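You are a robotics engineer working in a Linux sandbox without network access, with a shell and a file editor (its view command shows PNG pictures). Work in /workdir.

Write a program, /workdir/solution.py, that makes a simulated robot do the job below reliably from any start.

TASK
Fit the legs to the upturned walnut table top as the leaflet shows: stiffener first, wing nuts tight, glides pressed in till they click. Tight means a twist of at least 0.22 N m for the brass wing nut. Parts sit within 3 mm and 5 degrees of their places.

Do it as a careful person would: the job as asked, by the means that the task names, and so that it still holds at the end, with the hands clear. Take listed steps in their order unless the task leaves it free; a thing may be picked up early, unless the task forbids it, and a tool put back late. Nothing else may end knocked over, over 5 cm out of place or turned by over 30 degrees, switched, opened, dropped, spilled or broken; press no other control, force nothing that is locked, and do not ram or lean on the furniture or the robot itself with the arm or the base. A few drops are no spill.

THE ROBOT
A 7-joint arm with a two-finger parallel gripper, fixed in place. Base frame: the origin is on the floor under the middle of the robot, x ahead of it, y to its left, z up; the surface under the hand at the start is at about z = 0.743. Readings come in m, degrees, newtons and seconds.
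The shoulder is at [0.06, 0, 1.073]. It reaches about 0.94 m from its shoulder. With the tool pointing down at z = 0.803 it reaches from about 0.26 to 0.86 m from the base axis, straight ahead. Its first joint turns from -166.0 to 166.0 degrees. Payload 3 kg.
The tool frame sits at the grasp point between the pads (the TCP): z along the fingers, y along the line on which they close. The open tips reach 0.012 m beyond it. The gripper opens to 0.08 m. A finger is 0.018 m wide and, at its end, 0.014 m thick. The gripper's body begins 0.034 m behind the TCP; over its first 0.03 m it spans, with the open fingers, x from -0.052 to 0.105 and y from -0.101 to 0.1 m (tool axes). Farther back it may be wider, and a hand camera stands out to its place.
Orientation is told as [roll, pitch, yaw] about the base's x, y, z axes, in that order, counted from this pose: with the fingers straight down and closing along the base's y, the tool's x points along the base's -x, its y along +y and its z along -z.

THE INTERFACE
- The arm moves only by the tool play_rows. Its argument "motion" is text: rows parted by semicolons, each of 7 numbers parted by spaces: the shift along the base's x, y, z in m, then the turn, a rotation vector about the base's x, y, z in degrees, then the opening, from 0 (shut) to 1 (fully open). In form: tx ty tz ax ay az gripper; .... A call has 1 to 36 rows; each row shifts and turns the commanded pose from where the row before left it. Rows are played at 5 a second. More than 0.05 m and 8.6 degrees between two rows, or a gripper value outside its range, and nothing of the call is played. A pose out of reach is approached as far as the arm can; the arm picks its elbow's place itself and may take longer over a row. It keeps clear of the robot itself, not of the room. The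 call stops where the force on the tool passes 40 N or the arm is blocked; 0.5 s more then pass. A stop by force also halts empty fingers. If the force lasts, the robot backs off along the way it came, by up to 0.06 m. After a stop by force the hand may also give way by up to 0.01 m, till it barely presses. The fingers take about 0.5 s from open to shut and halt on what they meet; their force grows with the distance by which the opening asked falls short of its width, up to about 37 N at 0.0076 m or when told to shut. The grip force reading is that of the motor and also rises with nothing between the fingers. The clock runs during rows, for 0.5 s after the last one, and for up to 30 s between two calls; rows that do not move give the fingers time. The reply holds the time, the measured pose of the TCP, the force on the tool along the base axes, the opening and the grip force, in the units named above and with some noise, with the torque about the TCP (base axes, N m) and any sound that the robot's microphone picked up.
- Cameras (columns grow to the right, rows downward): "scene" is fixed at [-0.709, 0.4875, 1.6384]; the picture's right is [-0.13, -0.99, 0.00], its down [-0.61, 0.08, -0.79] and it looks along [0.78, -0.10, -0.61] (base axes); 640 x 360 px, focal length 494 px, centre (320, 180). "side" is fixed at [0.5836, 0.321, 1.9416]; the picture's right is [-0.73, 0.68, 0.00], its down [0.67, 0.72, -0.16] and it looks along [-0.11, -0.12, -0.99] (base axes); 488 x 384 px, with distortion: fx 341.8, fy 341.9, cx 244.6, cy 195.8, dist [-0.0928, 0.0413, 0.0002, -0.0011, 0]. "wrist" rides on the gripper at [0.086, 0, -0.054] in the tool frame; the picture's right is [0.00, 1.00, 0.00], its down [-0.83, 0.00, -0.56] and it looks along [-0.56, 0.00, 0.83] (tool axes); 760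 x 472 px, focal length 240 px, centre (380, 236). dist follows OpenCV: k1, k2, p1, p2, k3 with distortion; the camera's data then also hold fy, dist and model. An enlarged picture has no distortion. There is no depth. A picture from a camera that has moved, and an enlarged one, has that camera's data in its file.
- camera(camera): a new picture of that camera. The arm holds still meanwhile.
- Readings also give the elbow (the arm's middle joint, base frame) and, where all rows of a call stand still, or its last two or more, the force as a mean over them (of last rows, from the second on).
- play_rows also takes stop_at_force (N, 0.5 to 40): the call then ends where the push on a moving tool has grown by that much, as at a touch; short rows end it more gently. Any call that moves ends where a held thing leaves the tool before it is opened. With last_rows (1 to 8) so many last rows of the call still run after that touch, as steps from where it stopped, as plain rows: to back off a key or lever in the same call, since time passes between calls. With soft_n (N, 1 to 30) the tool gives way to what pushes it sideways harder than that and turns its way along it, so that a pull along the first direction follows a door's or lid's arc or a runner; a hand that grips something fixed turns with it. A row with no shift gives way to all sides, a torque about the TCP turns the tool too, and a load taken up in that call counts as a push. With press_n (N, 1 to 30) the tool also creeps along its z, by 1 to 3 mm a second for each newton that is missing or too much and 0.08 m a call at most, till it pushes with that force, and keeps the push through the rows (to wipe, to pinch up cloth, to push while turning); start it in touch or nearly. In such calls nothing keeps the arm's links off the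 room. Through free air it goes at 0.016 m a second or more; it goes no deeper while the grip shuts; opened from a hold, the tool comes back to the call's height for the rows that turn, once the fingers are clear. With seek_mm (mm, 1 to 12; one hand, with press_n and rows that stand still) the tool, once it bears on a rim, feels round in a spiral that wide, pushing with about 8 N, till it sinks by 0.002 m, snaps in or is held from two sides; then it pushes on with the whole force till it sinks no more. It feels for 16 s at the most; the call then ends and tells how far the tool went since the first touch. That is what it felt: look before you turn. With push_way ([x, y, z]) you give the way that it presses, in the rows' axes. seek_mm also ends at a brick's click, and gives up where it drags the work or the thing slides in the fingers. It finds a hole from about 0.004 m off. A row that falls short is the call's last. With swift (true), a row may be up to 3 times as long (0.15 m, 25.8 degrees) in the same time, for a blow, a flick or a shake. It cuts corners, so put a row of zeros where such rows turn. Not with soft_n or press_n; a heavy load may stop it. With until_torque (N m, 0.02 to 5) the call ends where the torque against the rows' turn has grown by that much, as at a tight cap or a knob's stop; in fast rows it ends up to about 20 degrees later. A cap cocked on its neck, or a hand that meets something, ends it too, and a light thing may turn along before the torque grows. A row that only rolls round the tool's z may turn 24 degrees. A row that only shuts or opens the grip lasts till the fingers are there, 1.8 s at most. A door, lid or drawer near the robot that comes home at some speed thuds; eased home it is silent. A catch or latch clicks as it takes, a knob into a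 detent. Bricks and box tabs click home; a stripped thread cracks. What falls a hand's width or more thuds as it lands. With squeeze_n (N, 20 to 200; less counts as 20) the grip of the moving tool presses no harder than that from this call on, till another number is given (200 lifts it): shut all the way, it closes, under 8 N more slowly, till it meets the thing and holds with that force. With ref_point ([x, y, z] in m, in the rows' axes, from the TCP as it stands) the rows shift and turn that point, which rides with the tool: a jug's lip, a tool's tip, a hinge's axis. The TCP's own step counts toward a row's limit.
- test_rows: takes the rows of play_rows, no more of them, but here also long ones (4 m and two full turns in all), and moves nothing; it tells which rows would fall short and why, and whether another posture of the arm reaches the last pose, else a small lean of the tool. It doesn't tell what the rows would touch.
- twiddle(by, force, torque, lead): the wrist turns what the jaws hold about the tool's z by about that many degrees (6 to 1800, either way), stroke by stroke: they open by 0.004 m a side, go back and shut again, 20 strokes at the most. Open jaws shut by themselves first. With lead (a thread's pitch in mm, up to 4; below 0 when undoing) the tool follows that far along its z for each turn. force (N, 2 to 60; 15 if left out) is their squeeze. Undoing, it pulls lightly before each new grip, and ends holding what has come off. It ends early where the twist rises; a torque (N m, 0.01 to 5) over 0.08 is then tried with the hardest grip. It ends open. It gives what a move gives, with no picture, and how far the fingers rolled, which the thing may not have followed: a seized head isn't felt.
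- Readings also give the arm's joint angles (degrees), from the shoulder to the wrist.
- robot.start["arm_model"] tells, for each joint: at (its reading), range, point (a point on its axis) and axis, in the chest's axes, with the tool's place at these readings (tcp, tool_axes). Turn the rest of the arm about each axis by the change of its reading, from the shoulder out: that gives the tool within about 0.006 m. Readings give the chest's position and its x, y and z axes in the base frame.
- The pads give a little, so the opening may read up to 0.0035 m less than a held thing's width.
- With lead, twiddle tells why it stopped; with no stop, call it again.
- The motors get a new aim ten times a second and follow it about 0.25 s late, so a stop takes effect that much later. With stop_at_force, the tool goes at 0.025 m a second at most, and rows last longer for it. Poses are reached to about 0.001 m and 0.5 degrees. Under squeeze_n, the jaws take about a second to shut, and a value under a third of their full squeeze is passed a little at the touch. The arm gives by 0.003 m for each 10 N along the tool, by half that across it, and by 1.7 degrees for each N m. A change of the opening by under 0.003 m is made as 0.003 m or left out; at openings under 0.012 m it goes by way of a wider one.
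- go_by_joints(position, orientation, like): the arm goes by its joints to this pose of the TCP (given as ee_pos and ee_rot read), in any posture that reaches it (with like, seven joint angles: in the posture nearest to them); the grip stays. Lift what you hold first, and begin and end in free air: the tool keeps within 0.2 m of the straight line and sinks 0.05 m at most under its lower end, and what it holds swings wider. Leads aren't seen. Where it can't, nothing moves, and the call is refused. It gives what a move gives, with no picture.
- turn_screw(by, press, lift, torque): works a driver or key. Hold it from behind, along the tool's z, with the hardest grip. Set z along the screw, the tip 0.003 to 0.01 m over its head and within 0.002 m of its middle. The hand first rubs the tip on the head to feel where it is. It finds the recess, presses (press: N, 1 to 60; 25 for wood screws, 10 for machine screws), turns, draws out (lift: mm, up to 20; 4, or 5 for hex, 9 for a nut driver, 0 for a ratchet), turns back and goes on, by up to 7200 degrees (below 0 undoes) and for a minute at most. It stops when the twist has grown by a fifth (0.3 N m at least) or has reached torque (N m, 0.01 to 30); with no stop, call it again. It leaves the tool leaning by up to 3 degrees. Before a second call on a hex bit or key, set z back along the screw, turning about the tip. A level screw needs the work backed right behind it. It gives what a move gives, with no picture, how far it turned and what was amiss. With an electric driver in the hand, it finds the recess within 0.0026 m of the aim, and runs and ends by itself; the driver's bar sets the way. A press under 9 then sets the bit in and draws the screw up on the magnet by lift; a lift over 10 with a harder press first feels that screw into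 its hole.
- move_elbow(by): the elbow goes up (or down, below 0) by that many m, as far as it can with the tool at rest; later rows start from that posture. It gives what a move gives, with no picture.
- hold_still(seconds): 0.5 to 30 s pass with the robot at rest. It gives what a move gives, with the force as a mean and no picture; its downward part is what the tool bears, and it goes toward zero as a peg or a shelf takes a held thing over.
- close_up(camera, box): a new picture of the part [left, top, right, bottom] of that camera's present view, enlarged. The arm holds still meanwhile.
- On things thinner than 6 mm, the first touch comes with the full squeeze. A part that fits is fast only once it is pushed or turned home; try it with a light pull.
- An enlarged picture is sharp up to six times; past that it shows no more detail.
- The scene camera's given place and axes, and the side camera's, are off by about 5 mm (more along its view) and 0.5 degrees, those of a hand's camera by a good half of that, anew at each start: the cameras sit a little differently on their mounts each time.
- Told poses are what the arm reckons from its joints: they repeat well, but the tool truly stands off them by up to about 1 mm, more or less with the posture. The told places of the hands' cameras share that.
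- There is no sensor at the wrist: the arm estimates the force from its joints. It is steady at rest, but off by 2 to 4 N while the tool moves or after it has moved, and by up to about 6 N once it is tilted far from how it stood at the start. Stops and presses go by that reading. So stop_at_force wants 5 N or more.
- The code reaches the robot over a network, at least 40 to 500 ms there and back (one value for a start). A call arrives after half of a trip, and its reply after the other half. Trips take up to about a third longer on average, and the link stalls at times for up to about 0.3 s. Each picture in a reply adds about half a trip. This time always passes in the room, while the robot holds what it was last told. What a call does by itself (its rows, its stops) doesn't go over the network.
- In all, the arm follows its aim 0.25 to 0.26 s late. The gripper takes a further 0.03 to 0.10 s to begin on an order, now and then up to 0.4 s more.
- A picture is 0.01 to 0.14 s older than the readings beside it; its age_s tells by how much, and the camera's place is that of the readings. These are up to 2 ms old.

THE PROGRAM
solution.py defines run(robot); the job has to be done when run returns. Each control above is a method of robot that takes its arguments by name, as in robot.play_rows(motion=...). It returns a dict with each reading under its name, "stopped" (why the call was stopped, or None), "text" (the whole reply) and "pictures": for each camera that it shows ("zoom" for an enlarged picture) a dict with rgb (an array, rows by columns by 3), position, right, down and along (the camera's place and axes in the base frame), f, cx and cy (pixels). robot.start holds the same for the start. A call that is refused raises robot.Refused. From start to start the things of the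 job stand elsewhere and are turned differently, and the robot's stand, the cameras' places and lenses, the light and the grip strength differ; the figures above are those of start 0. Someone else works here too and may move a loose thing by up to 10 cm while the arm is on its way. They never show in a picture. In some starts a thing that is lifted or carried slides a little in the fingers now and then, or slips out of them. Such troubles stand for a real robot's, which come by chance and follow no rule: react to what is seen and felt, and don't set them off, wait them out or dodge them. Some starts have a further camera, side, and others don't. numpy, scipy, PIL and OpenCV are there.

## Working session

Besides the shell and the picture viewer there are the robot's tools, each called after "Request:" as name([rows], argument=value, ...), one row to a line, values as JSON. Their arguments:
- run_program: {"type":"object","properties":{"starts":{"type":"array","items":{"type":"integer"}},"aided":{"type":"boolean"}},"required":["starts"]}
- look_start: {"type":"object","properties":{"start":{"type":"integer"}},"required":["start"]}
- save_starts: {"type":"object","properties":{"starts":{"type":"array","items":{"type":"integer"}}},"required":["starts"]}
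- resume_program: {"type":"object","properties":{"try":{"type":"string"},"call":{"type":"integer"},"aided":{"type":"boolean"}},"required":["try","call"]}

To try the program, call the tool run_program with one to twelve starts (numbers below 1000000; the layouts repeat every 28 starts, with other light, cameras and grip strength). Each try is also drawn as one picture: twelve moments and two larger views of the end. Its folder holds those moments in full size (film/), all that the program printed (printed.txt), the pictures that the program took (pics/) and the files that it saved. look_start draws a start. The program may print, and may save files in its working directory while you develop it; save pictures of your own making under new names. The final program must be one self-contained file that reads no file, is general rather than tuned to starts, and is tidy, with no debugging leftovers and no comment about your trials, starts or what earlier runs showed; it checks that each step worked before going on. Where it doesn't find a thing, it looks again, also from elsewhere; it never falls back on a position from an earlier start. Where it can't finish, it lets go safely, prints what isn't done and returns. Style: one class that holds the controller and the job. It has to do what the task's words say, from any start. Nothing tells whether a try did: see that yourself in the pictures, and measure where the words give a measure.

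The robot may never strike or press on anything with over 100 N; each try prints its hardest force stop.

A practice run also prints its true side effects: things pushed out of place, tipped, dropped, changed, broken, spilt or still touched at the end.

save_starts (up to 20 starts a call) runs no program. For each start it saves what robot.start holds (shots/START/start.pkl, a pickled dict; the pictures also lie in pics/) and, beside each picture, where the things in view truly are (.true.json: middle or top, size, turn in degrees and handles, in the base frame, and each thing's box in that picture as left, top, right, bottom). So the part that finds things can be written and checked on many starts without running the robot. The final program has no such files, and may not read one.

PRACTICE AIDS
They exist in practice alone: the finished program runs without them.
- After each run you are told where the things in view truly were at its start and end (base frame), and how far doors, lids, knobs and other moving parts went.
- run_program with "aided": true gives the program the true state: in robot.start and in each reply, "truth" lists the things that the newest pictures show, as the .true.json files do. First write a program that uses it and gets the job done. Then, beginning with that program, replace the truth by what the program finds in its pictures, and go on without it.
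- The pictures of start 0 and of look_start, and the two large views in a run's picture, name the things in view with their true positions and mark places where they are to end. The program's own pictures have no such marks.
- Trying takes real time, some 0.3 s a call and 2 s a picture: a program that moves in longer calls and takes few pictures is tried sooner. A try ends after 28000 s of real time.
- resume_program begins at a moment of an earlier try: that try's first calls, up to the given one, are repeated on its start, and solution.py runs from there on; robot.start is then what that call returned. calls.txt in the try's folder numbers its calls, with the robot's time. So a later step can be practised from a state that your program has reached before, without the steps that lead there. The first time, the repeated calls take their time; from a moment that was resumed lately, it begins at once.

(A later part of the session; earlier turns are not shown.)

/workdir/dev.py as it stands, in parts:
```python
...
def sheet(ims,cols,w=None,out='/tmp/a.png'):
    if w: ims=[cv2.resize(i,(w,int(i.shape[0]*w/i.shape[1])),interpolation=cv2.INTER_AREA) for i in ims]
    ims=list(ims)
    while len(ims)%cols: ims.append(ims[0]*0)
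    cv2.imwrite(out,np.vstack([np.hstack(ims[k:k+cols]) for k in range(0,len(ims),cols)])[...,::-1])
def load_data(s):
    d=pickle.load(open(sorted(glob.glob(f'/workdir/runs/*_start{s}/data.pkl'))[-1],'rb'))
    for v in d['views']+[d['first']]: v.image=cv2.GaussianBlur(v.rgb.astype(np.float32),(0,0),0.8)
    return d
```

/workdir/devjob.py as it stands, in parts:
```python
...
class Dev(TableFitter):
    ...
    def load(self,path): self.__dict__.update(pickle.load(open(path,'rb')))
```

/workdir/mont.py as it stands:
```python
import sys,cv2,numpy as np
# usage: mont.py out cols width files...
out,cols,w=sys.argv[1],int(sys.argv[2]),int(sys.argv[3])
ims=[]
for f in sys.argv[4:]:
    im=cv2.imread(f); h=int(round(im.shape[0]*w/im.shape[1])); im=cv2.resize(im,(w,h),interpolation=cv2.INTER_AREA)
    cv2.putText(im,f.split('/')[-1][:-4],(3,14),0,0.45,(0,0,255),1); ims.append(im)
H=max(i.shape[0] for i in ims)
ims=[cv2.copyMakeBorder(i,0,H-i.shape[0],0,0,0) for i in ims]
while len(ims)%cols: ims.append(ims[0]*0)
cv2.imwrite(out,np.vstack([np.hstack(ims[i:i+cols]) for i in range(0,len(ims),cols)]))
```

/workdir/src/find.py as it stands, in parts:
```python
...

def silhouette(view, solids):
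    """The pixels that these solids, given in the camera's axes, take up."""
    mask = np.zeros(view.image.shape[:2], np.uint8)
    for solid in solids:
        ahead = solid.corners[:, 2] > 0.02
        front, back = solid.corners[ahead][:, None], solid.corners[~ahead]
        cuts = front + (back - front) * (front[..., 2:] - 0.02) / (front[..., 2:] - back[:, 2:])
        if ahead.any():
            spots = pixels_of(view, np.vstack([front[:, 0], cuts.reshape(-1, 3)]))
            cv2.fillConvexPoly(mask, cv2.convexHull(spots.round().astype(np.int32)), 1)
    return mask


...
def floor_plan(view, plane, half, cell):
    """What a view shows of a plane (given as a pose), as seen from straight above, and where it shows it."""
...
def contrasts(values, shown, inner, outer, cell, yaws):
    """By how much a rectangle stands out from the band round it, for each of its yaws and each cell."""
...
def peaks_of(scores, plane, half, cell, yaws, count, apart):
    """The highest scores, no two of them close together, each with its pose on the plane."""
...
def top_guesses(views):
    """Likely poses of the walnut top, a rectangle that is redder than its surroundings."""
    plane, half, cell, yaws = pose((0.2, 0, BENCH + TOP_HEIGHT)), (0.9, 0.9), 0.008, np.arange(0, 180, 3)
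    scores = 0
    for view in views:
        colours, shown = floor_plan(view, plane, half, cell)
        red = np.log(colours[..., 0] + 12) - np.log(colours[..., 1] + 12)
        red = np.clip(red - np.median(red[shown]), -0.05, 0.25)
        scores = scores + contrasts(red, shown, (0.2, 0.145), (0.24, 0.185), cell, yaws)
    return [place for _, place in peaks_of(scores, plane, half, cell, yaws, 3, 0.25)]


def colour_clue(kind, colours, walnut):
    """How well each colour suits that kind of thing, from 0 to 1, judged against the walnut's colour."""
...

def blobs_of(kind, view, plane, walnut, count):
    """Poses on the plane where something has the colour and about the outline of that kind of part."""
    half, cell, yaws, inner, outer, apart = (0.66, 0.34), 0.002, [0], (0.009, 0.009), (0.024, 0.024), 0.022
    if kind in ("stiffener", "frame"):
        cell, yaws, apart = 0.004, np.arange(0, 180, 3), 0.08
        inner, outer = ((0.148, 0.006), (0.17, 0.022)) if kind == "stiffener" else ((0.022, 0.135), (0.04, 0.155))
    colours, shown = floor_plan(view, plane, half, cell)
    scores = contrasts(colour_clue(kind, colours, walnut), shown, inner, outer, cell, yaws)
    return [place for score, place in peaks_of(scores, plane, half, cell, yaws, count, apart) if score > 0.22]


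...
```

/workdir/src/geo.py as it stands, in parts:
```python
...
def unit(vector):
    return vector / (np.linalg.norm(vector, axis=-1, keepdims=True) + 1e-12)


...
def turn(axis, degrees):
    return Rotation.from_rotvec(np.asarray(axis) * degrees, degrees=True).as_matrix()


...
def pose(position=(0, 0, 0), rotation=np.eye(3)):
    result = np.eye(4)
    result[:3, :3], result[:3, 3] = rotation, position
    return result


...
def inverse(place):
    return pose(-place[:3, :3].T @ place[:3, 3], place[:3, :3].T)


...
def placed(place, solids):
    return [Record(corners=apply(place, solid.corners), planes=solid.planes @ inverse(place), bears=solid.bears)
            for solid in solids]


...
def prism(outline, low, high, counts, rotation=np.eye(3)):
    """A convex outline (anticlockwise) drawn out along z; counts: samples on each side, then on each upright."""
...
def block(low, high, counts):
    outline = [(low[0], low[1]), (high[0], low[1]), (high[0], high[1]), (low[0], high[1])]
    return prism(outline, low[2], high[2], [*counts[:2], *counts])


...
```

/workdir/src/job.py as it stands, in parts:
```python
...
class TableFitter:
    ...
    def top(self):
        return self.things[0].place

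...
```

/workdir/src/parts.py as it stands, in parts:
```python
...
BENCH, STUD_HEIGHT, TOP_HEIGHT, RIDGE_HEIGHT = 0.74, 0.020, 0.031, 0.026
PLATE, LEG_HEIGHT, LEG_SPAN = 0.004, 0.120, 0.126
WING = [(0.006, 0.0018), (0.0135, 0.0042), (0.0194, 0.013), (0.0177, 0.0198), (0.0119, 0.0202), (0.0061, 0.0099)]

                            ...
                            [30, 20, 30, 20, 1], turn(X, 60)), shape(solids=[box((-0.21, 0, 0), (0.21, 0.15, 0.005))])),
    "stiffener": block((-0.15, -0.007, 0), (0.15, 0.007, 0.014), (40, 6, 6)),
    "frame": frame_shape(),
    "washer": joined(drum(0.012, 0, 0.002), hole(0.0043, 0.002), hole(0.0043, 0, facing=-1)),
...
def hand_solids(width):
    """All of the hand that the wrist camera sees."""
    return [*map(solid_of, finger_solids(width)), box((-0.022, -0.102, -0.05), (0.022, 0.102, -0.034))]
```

```bash
cd /workdir && cat runs/020_start*/log.txt
```

```text
4 locate top OK [437.5 265.1 771. ] yaw 135 tilt 0 sup 0.93 shown 0.00 ovl 0.00 0.6s
4 locate leaflet OK [115.4 181.  -31. ] yaw 1 tilt 0 sup 0.89 shown 0.52 ovl 0.86 0.7s
calib [ 0.54  0.6   1.42 -0.23  0.14  0.34] 0.9354223012924194
18 forget leaflet [116.4 178.6 -31.2] yaw 1 tilt 0
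20 locate leaflet OK [115.3 181.  -31.1] yaw 1 tilt 0 sup 0.91 shown 0.53 ovl 0.81 0.6s
21 locate frame OK [-274.7  -31.4  -31.5] yaw -0 tilt 0 sup 0.90 shown 1.00 ovl 0.59 0.5s
22 locate frame OK [281.4  19.4 -30.7] yaw 177 tilt 0 sup 0.78 shown 0.98 ovl 0.81 0.5s
23 locate stiffener no [519.8 164.9 -30.6] yaw 72 tilt 0 sup 0.82 shown 1.00 ovl 0.42 0.4s
24 locate stiffener no [502.8 112.9 -30.8] yaw 72 tilt 0 sup 0.51 shown 1.00 ovl 0.30 0.4s
25 locate stiffener no [ 164.7 -211.7  -30.9] yaw -0 tilt 0 sup 0.32 shown 1.00 ovl 0.78 0.3s
26 locate glide OK [-494.2  149.6  -18.6] yaw 44 tilt 90 sup 0.78 shown 1.00 ovl 0.62 | 2nd 0.37 0.58 tilt 48 0.7s
27 locate glide OK [-395.   -28.1  -31. ] yaw 45 tilt 1 sup 0.48 shown 1.00 ovl 0.49 | 2nd 0.37 0.47 tilt 48 0.7s
28 locate glide OK [-396.1  -90.3  -31.1] yaw 45 tilt 1 sup 0.53 shown 1.00 ovl 0.51 | 2nd 0.34 0.50 tilt 90 0.8s
29 locate glide no [-395.1   33.5  -31.5] yaw 45 tilt 1 sup 0.40 shown 1.00 ovl 0.48 | 2nd 0.37 0.45 tilt 48 0.8s
30 locate glide OK [-351.5  212.4  -10.4] yaw 45 tilt 179 sup 0.52 shown 0.93 ovl 0.69 | 2nd 0.41 0.62 tilt 48 0.7s
31 locate nut OK [353.8   0.8 -30.8] yaw 66 tilt 0 sup 0.93 shown 1.00 ovl 0.96 | 2nd 0.44 0.60 tilt 180 1.5s
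32 locate nut OK [362.9 150.6 -31.1] yaw 175 tilt 0 sup 0.95 shown 1.00 ovl 0.95 | 2nd 0.55 0.56 tilt 180 1.5s
33 locate nut OK [383.6  59.7 -31.1] yaw 50 tilt 0 sup 0.89 shown 1.00 ovl 0.97 | 2nd 0.59 0.72 tilt 179 1.6s
34 locate nut OK [ 457.6 -141.7  -30.8] yaw -170 tilt 0 sup 0.69 shown 0.87 ovl 0.94 | 2nd 0.44 0.72 tilt 180 1.5s
35 locate washer OK [-386.6   28.8   -5.4] yaw 45 tilt 0 sup 0.95 shown 1.00 ovl 0.75 | 2nd 0.41 0.73 tilt 0 0.2s
36 locate washer OK [-385.3   88.5   -4.9] yaw 45 tilt 0 sup 0.93 shown 1.00 ovl 0.73 | 2nd 0.44 0.70 tilt 0 0.2s
37 locate washer no [-354.3 -177.9   -4.8] yaw 45 tilt 0 sup 0.29 shown 0.85 ovl 0.92 | 2nd 0.34 0.17 tilt 0 0.2s
38 locate washer no [447.8  20.6  -5.1] yaw 45 tilt 0 sup 0.26 shown 1.00 ovl 0.22 | 2nd 0.21 0.22 tilt 0 0.2s
39 locate washer no [494.7  74.3 -30.9] yaw 45 tilt 0 sup 0.10 shown 1.00 ovl 0.24 | 2nd 0.09 0.25 tilt 0 0.2s
40 locate washer no [499. 176.  -5.] yaw 45 tilt 0 sup 0.10 shown 1.00 ovl 0.28 | 2nd 0.11 0.23 tilt 0 0.2s
41 locate holder OK [-414.2   -1.3  -31.1] yaw -1 tilt 0 sup 0.83 shown 0.86 ovl 0.73 0.5s
43 forget glide [-351.5  212.4  -10.4] yaw 45 tilt 179
44 locate stiffener OK [520.  166.2 -31.3] yaw 72 tilt 0 sup 0.62 shown 0.94 ovl 0.77 0.4s
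45 locate glide OK [-362.3  212.5  -10.1] yaw 45 tilt 179 sup 0.47 shown 1.00 ovl 0.54 | 2nd 0.29 0.55 tilt 48 0.8s
46 locate washer no [ -42.5 -216.   -31.2] yaw 45 tilt 0 sup 0.14 shown 0.86 ovl 0.75 0.2s
47 locate washer no [ 163.2 -213.5  -30.6] yaw 45 tilt 0 sup 0.26 shown 1.00 ovl 0.62 0.2s
48 locate washer no [ 259.5 -215.6  -30.8] yaw 45 tilt 0 sup 0.13 shown 0.94 ovl 0.47 0.2s
49 locate washer no [ 442.4 -215.5  -30.8] yaw 45 tilt 0 sup 0.11 shown 1.00 ovl 0.64 0.2s
51 forget glide [-395.   -28.1  -31. ] yaw 45 tilt 1
51 forget glide [-362.3  212.5  -10.1] yaw 45 tilt 179
52 locate glide OK [-362.4 -177.6  -31.3] yaw 45 tilt 0 sup 0.85 shown 1.00 ovl 0.95 | 2nd 0.48 0.89 tilt 48 0.9s
53 locate glide OK [-508.4 -128.9  -31.3] yaw 45 tilt 0 sup 0.79 shown 1.00 ovl 0.87 | 2nd 0.46 0.83 tilt 48 0.9s
54 locate washer no [-339.8  221.6  -31. ] yaw 45 tilt 0 sup 0.29 shown 1.00 ovl 0.70 0.2s
55 locate washer OK [-386.4  -31.3   -5. ] yaw 45 tilt 0 sup 0.87 shown 1.00 ovl 0.84 0.2s
56 locate washer no [-621.3  117.4  -31.3] yaw 45 tilt 0 sup 0.09 shown 1.00 ovl 0.33 0.2s
57 locate washer no [-241.5 -215.9  -31.2] yaw 45 tilt 0 sup 0.36 shown 1.00 ovl 0.59 0.2s
60 locate washer no [-353.4  213.8  -30.9] yaw 45 tilt 0 sup 0.36 shown 1.00 ovl 0.77 0.2s
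61 locate washer no [-84.6 363.7 -31.4] yaw 45 tilt 0 sup 0.20 shown 0.88 ovl 0.68 0.2s
62 locate washer no [-84.7 354.6 -31.1] yaw 45 tilt 0 sup 0.14 shown 0.85 ovl 0.58 0.2s
64 forget glide [-396.1  -90.3  -31.1] yaw 45 tilt 1
65 locate glide OK [-340.9  201.2  -31. ] yaw 45 tilt 0 sup 0.76 shown 1.00 ovl 0.90 | 2nd 0.48 0.88 tilt 48 0.8s
66 locate washer OK [-386.9  -91.6   -4.6] yaw 45 tilt 0 sup 0.91 shown 1.00 ovl 0.85 0.2s
SAVED s0 66
4 locate top OK [402.5 446.9 772. ] yaw 135 tilt 0 sup 0.93 shown 0.00 ovl 0.00 0.6s
4 locate leaflet OK [-51.2 253.8 -30.4] yaw -0 tilt 0 sup 0.98 shown 0.52 ovl 0.78 0.6s
calib [-0.63  0.79 -0.21  0.31 -0.11 -0.1 ] 0.9738401770591736
18 forget leaflet [-52.8 254.2 -29.9] yaw -0 tilt 0
20 locate leaflet OK [-52.5 253.5 -30.7] yaw -1 tilt 0 sup 1.00 shown 0.40 ovl 0.71 0.6s
21 locate frame OK [270.2 -26.  -31.1] yaw 6 tilt 0 sup 0.88 shown 1.00 ovl 0.82 0.5s
22 locate frame OK [-266.     0.1  -30.8] yaw -2 tilt 0 sup 0.91 shown 1.00 ovl 0.70 0.5s
23 locate stiffener OK [331.5  -3.4 -30.5] yaw 91 tilt 0 sup 0.84 shown 0.68 ovl 0.48 0.3s
24 locate glide OK [-495.9  -23.7  -31.1] yaw 45 tilt 0 sup 0.86 shown 1.00 ovl 0.75 | 2nd 0.40 0.71 tilt 179 0.7s
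25 locate glide OK [-263.6 -180.9  -30.9] yaw 45 tilt 0 sup 0.87 shown 1.00 ovl 0.82 | 2nd 0.50 0.81 tilt 48 0.8s
26 locate glide OK [-483.2   71.2   -9.9] yaw 45 tilt 180 sup 0.82 shown 1.00 ovl 0.76 | 2nd 0.53 0.66 tilt 1 0.7s
27 locate glide OK [-348.8   18.9  -31.1] yaw 45 tilt 1 sup 0.50 shown 1.00 ovl 0.51 | 2nd 0.36 0.51 tilt 48 0.7s
28 locate nut OK [263.6 189.6 -30.6] yaw -165 tilt 1 sup 0.91 shown 1.00 ovl 0.97 | 2nd 0.53 0.57 tilt 180 1.4s
29 locate nut OK [452.5  74.9 -30.6] yaw 171 tilt 0 sup 0.96 shown 1.00 ovl 0.96 | 2nd 0.60 0.65 tilt 179 1.6s
30 locate nut OK [410.1 -47.6 -30.9] yaw 80 tilt 0 sup 0.94 shown 1.00 ovl 0.97 | 2nd 0.44 0.62 tilt 179 1.6s
31 locate nut no [414.1 -47.9 -31.1] yaw 81 tilt 0 sup 0.42 shown 0.17 ovl 0.00 | 2nd 0.32 0.00 tilt 90 1.5s
32 locate nut no [ 419.  -128.2  -23.4] yaw 7 tilt 90 sup 0.96 shown 0.02 ovl 0.01 1.4s
33 locate nut no [455.3  72.9 -31.2] yaw -172 tilt 0 sup 0.44 shown 0.11 ovl 0.00 | 2nd 0.25 0.00 tilt 90 1.4s
34 locate washer OK [-194.9  190.8   -4.6] yaw 45 tilt 0 sup 0.55 shown 0.90 ovl 0.77 | 2nd 0.38 0.71 tilt 0 0.2s
35 locate washer OK [-339.7  -45.1   -4.6] yaw 45 tilt 0 sup 0.93 shown 1.00 ovl 0.77 | 2nd 0.34 0.67 tilt 0 0.2s
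36 locate washer OK [-341.5   75.2   -4.8] yaw 45 tilt 0 sup 0.97 shown 1.00 ovl 0.75 | 2nd 0.45 0.70 tilt 0 0.2s
37 locate washer no [  21.1 -217.   -31. ] yaw 45 tilt 0 sup 0.07 shown 1.00 ovl 0.62 | 2nd 0.05 0.63 tilt 0 0.2s
38 locate washer no [   5.8 -217.   -31. ] yaw 45 tilt 0 sup 0.09 shown 1.00 ovl 0.61 | 2nd 0.05 0.62 tilt 0 0.2s
39 locate washer no [ 373.8 -213.9   -5.1] yaw 45 tilt 0 sup 0.10 shown 1.00 ovl 0.68 | 2nd 0.10 0.68 tilt 0 0.2s
40 locate holder no [-245.6   71.5  -30.7] yaw 127 tilt 0 sup 0.41 shown 0.66 ovl 0.75 0.4s
43 locate nut OK [ 410.3 -136.6  -30.9] yaw 48 tilt 0 sup 0.89 shown 1.00 ovl 0.82 | 2nd 0.59 0.71 tilt 180 1.6s
44 locate washer no [ 276.2 -213.4   -5. ] yaw 45 tilt 0 sup 0.17 shown 1.00 ovl 0.63 | 2nd 0.14 0.64 tilt 0 0.2s
45 locate washer no [ -18.8 -214.4   -5.2] yaw 45 tilt 0 sup 0.13 shown 0.81 ovl 0.73 | 2nd 0.11 0.72 tilt 0 0.2s
46 locate washer no [ 249.3 -213.7   -5.1] yaw 45 tilt 0 sup 0.10 shown 1.00 ovl 0.64 | 2nd 0.09 0.62 tilt 0 0.2s
47 locate holder no [-248.1   72.1  -30.9] yaw 130 tilt 0 sup 0.37 shown 0.40 ovl 0.81 0.3s
49 forget glide [-348.8   18.9  -31.1] yaw 45 tilt 1
50 locate glide OK [-339.9   18.9  -31. ] yaw 45 tilt 0 sup 0.51 shown 1.00 ovl 0.64 | 2nd 0.41 0.67 tilt 48 0.9s
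51 locate washer OK [-337.9 -105.2   -5. ] yaw 45 tilt 0 sup 1.00 shown 1.00 ovl 0.87 | 2nd 0.45 0.74 tilt 0 0.2s
52 locate holder no [-284.    -6.9  -30.8] yaw 156 tilt 0 sup 0.31 shown 0.48 ovl 0.81 0.4s
55 locate holder no [-331.4   39.2  -31.4] yaw -24 tilt 0 sup 0.19 shown 0.66 ovl 0.80 0.4s
57 forget stiffener [331.5  -3.4 -30.5] yaw 91 tilt 0
58 locate stiffener no [330.5  -0.2 -30.6] yaw 92 tilt 0 sup 0.94 shown 0.76 ovl 0.31 0.4s
59 locate stiffener no [331.6 -63.2 -30.9] yaw 91 tilt 0 sup 0.88 shown 0.57 ovl 0.31 0.4s
60 locate stiffener no [331.4  45.5 -31.2] yaw 90 tilt 0 sup 0.65 shown 0.92 ovl 0.27 0.4s
61 locate holder no [-286.6   16.8  -30.8] yaw 153 tilt 0 sup 0.32 shown 0.44 ovl 0.82 0.4s
64 locate stiffener no [330.5  -1.3 -30.4] yaw 91 tilt 0 sup 0.89 shown 0.72 ovl 0.35 0.4s
65 locate stiffener no [331.8 -51.2 -30.9] yaw 90 tilt 0 sup 0.83 shown 0.65 ovl 0.35 0.4s
66 locate stiffener OK [  39.3 -209.4  -31. ] yaw 0 tilt 0 sup 0.47 shown 0.82 ovl 0.63 0.5s
67 locate holder no [-300.7  -35.1  -30.9] yaw 156 tilt 0 sup 0.20 shown 0.48 ovl 0.88 0.4s
69 forget washer [-339.7  -45.1   -4.6] yaw 45 tilt 0
69 forget washer [-341.5   75.2   -4.8] yaw 45 tilt 0
69 forget glide [-339.9   18.9  -31. ] yaw 45 tilt 0
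70 locate glide no [346.2 134.7 -18. ] yaw -88 tilt 90 sup 0.20 shown 1.00 ovl 0.65 | 2nd 0.12 0.45 tilt 180 0.9s
71 locate glide no [ 341.9 -160.4  -17.9] yaw 179 tilt 90 sup 0.38 shown 0.39 ovl 0.63 | 2nd 0.32 0.57 tilt 48 0.7s
72 locate glide no [349.3 -13.5 -17.8] yaw -88 tilt 90 sup 0.14 shown 1.00 ovl 0.58 0.8s
73 locate washer OK [-337.8  -45.9   -5.2] yaw 45 tilt 0 sup 0.94 shown 1.00 ovl 0.69 | 2nd 0.66 0.71 tilt 0 0.2s
74 locate washer OK [-338.4   14.    -5.2] yaw 45 tilt 0 sup 0.95 shown 1.00 ovl 0.69 | 2nd 0.80 0.72 tilt 0 0.2s
75 locate holder no [-255.2   21.5  -31.3] yaw 142 tilt 0 sup 0.37 shown 0.53 ovl 0.65 0.5s
77 forget frame [-266.     0.1  -30.8] yaw -2 tilt 0
77 forget washer [-337.9 -105.2   -5. ] yaw 45 tilt 0
77 forget washer [-337.8  -45.9   -5.2] yaw 45 tilt 0
78 locate frame no [-305.1 -228.3  -31.2] yaw 91 tilt 0 sup 0.30 shown 0.33 ovl 0.02 0.4s
79 locate frame no [-452.9 -228.1  -31.1] yaw 91 tilt 0 sup 0.37 shown 0.18 ovl 0.15 0.4s
80 locate frame no [-278.1 -228.   -30.9] yaw 91 tilt 0 sup 0.32 shown 0.35 ovl 0.03 0.4s
81 locate glide no [340.6  16.  -28.7] yaw -87 tilt 48 sup 0.28 shown 1.00 ovl 0.46 0.8s
82 locate glide no [341.  -10.3 -28.7] yaw -87 tilt 48 sup 0.23 shown 1.00 ovl 0.47 0.9s
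83 locate glide no [ 324.2 -138.1  -17.9] yaw 94 tilt 90 sup 0.32 shown 1.00 ovl 0.52 | 2nd 0.29 0.50 tilt 48 0.8s
84 locate washer OK [-337.7   73.9   -5.1] yaw 45 tilt 0 sup 0.99 shown 1.00 ovl 0.70 | 2nd 0.76 0.70 tilt 0 0.2s
85 locate washer OK [-337.   -45.8   -5.2] yaw 45 tilt 0 sup 0.97 shown 1.00 ovl 0.70 | 2nd 0.63 0.71 tilt 0 0.2s
86 locate holder no [-318.2   73.8  -31.1] yaw -33 tilt 0 sup 0.47 shown 0.46 ovl 0.56 0.4s
89 locate glide no [ 326.6 -115.7  -28.7] yaw 93 tilt 48 sup 0.20 shown 1.00 ovl 0.52 | 2nd 0.15 0.44 tilt 90 0.9s
90 locate glide no [ 285.5 -224.9  -28.8] yaw -170 tilt 48 sup 0.16 shown 1.00 ovl 0.66 | 2nd 0.14 0.60 tilt 90 0.9s
91 locate glide no [326.1 -77.3 -28.8] yaw 106 tilt 48 sup 0.17 shown 1.00 ovl 0.49 | 2nd 0.12 0.47 tilt 90 0.9s
92 locate holder no [-249.6   92.2  -31.2] yaw 150 tilt 0 sup 0.16 shown 0.12 ovl 0.87 0.2s
95 locate glide OK [-345.9 -109.3  -31.4] yaw 45 tilt 1 sup 0.68 shown 1.00 ovl 0.47 | 2nd 0.50 0.45 tilt 48 0.9s
96 locate holder no [-308.4   -8.   -31.1] yaw 151 tilt 0 sup 0.27 shown 0.54 ovl 0.71 0.5s
SAVED s0 96
```

```bash
cd /workdir && python3 mont.py /tmp/a.png 4 480 runs/020_start0/dbg/00{23,27,28,30,26,35}* runs/020_start1/dbg/00{26,34,58,66,84,95}*
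```

```text
(no output)
```

View /tmp/a.png

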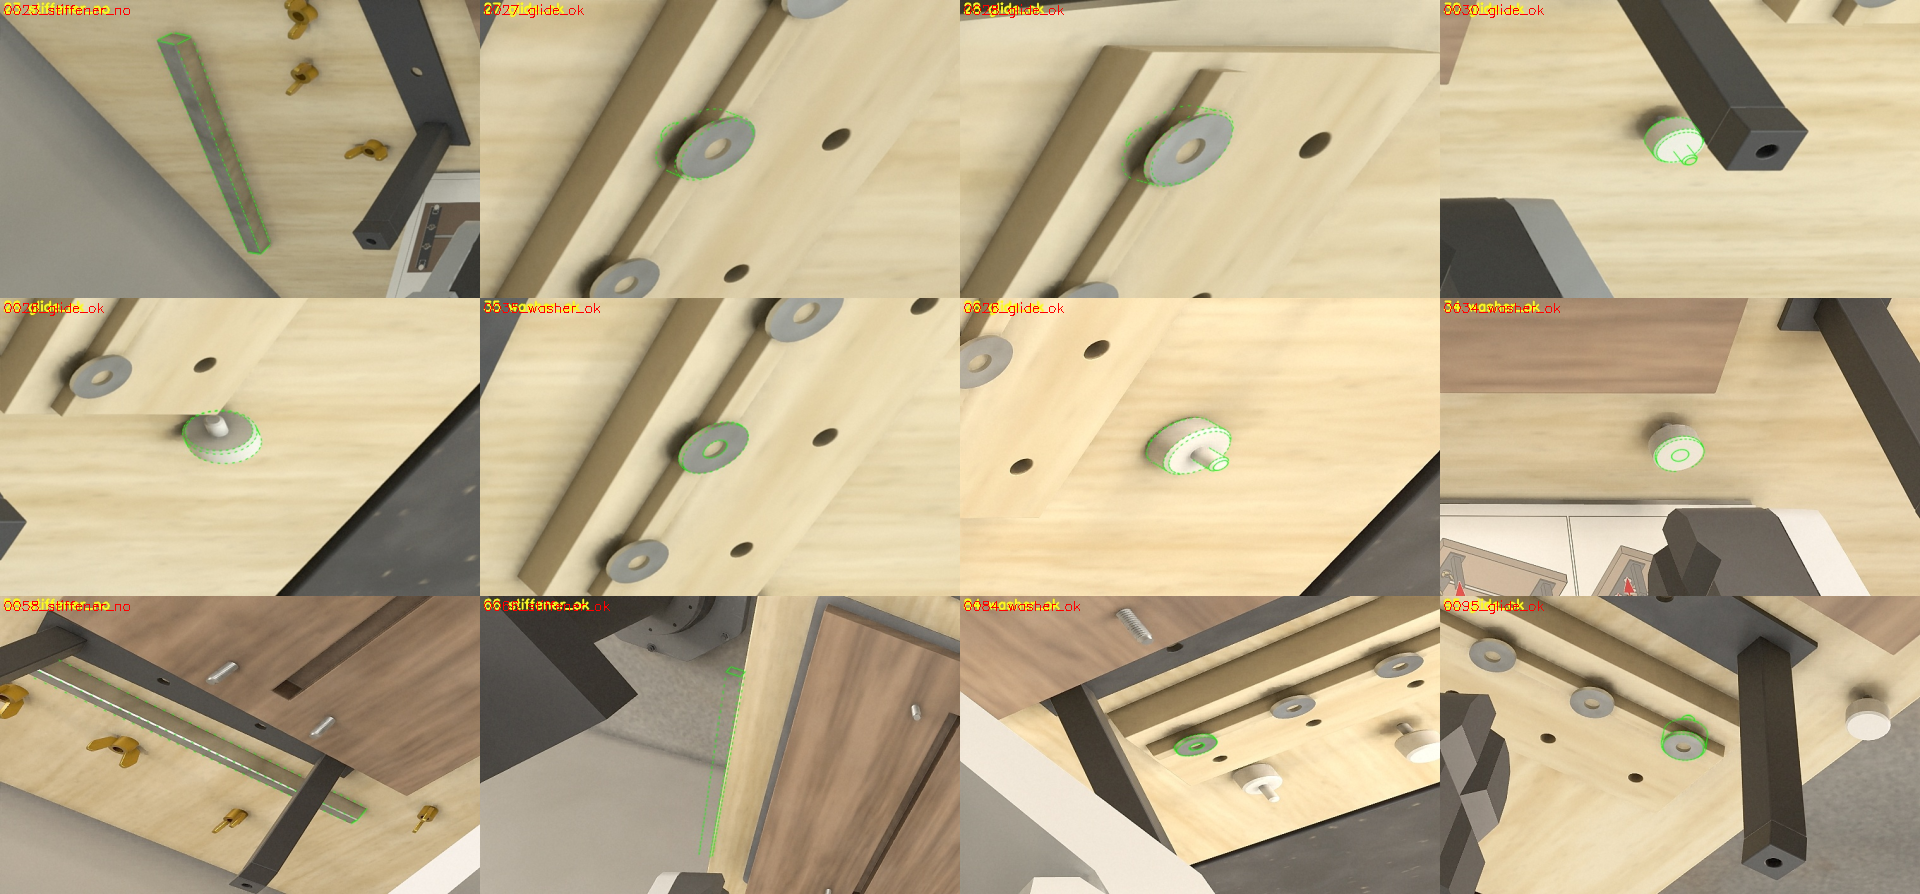

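```bash
cd /workdir && python3 - <<'E'
s=open('/workdir/src/parts.py').read()
s=s.replace('''    "stiffener": block((-0.15, -0.007, 0), (0.15, 0.007, 0.014), (40, 6, 6)),
''','''    "stiffener": prism(BAR, -0.1497, 0.1497, [8, 0] * 4 + [12], turn(unit(X + Y + Z), 120)),
''')
s=s.replace('''WING = [''','''BAR = [(-0.0062, 0), (0.0062, 0), (0.007, 0.0008), (0.007, 0.0132), (0.0062, 0.014), (-0.0062, 0.014),
       (-0.007, 0.0132), (-0.007, 0.0008)]
WING = [''')
open('/workdir/src/parts.py','w').write(s)

s=open('/workdir/src/find.py').read()
s=s.replace('''def blobs_of(kind, view, plane, walnut, count):
    """Poses on the plane where something has the colour and about the outline of that kind of part."""
    half, cell, yaws, inner, outer, apart = (0.66, 0.34), 0.002, [0], (0.009, 0.009), (0.024, 0.024), 0.022
''','''def bench_outline(view, plane, walnut):
    """Corners of the part of the wooden bench that the view shows, in the plane's axes."""
    colours, shown = floor_plan(view, plane, SEARCHED, 0.004)
    wood = cv2.morphologyEx(np.uint8(shown & (colour_clue("bench", colours, walnut) > 0.9)), cv2.MORPH_OPEN,
                            np.ones((5, 5), np.uint8))
    return cv2.convexHull(cv2.findNonZero(wood))[:, 0] * 0.004 - SEARCHED if wood.any() else np.zeros((0, 2))


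def blobs_of(kind, view, plane, outline, walnut, count):
    """Poses on the plane, within the outline, where something has the colour and size of that kind of part."""
    cell, yaws, inner, outer, apart = 0.002, [0], (0.009, 0.009), (0.024, 0.024), 0.025
''')
s=s.replace('''    colours, shown = floor_plan(view, plane, half, cell)
    scores = contrasts(colour_clue(kind, colours, walnut), shown, inner, outer, cell, yaws)
    return [place for score, place in peaks_of(scores, plane, half, cell, yaws, count, apart) if score > 0.22]
''','''    colours, shown = floor_plan(view, plane, SEARCHED, cell)
    bench = cv2.fillConvexPoly(np.zeros(shown.shape, np.uint8), np.int32((outline + SEARCHED) / cell), 1)
    scores = contrasts(colour_clue(kind, colours, walnut) * bench, shown, inner, outer, cell, yaws)
    return [place for score, place in peaks_of(scores, plane, SEARCHED, cell, yaws, count, apart) if score > 0.25]
''')
s=s.replace('''
def silhouette(''','''
SEARCHED = (0.72, 0.36)


def silhouette(''',1)
open('/workdir/src/find.py','w').write(s)
E
cat > /tmp/t5.py <<'E'
exec(open('/workdir/dev.py').read())
W=pickle.load(open('/tmp/W.pkl','rb'))
ims=[]
for s in range(28,42):
    d=load_data(s); top=d['top']
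    for v in d['views']+[d['first']]: v.blinds=placed(inverse(d['mount']),hand_solids(0.08))
    c,m=floor_plan(d['first'],top,(0.19,0.13),0.004); wal=np.median(c[m],0)
    plane=top@pose((0,0.08,-TOP_HEIGHT))
    o=np.vstack([bench_outline(v,plane,wal) for v in d['views']]); print(s,o.min(0)+(0,.08),o.max(0)+(0,.08))
    if s in(32,33,37,41):
        c,m=floor_plan(d['views'][0],plane,SEARCHED,0.004); ims.append(np.uint8(np.dstack([colour_clue('bench',c,wal)*m*255]*3))[::-1])
        c,m=floor_plan(d['views'][2],plane,SEARCHED,0.004); ims.append(np.uint8(np.dstack([colour_clue('bench',c,wal)*m*255]*3))[::-1])
sheet(ims,4)
E
python3 /tmp/t5.py
```

```text
28 [-0.616 -0.204] [0.608 0.44 ]
29 [-0.616 -0.204] [0.612 0.44 ]
30 [-0.616 -0.204] [0.612 0.44 ]
31 [-0.616 -0.204] [0.608 0.44 ]
32 [-0.616 -0.204] [0.612 0.44 ]
33 [-0.616 -0.204] [0.612 0.44 ]
34 [-0.612 -0.204] [0.612 0.44 ]
35 [-0.616 -0.204] [0.608 0.44 ]
36 [-0.616 -0.204] [0.612 0.44 ]
37 [-0.616 -0.204] [0.612 0.44 ]
38 [-0.616 -0.204] [0.608 0.44 ]
39 [-0.616 -0.204] [0.608 0.44 ]
40 [-0.616 -0.204] [0.612 0.44 ]
41 [-0.612 -0.204] [0.608 0.44 ]
```

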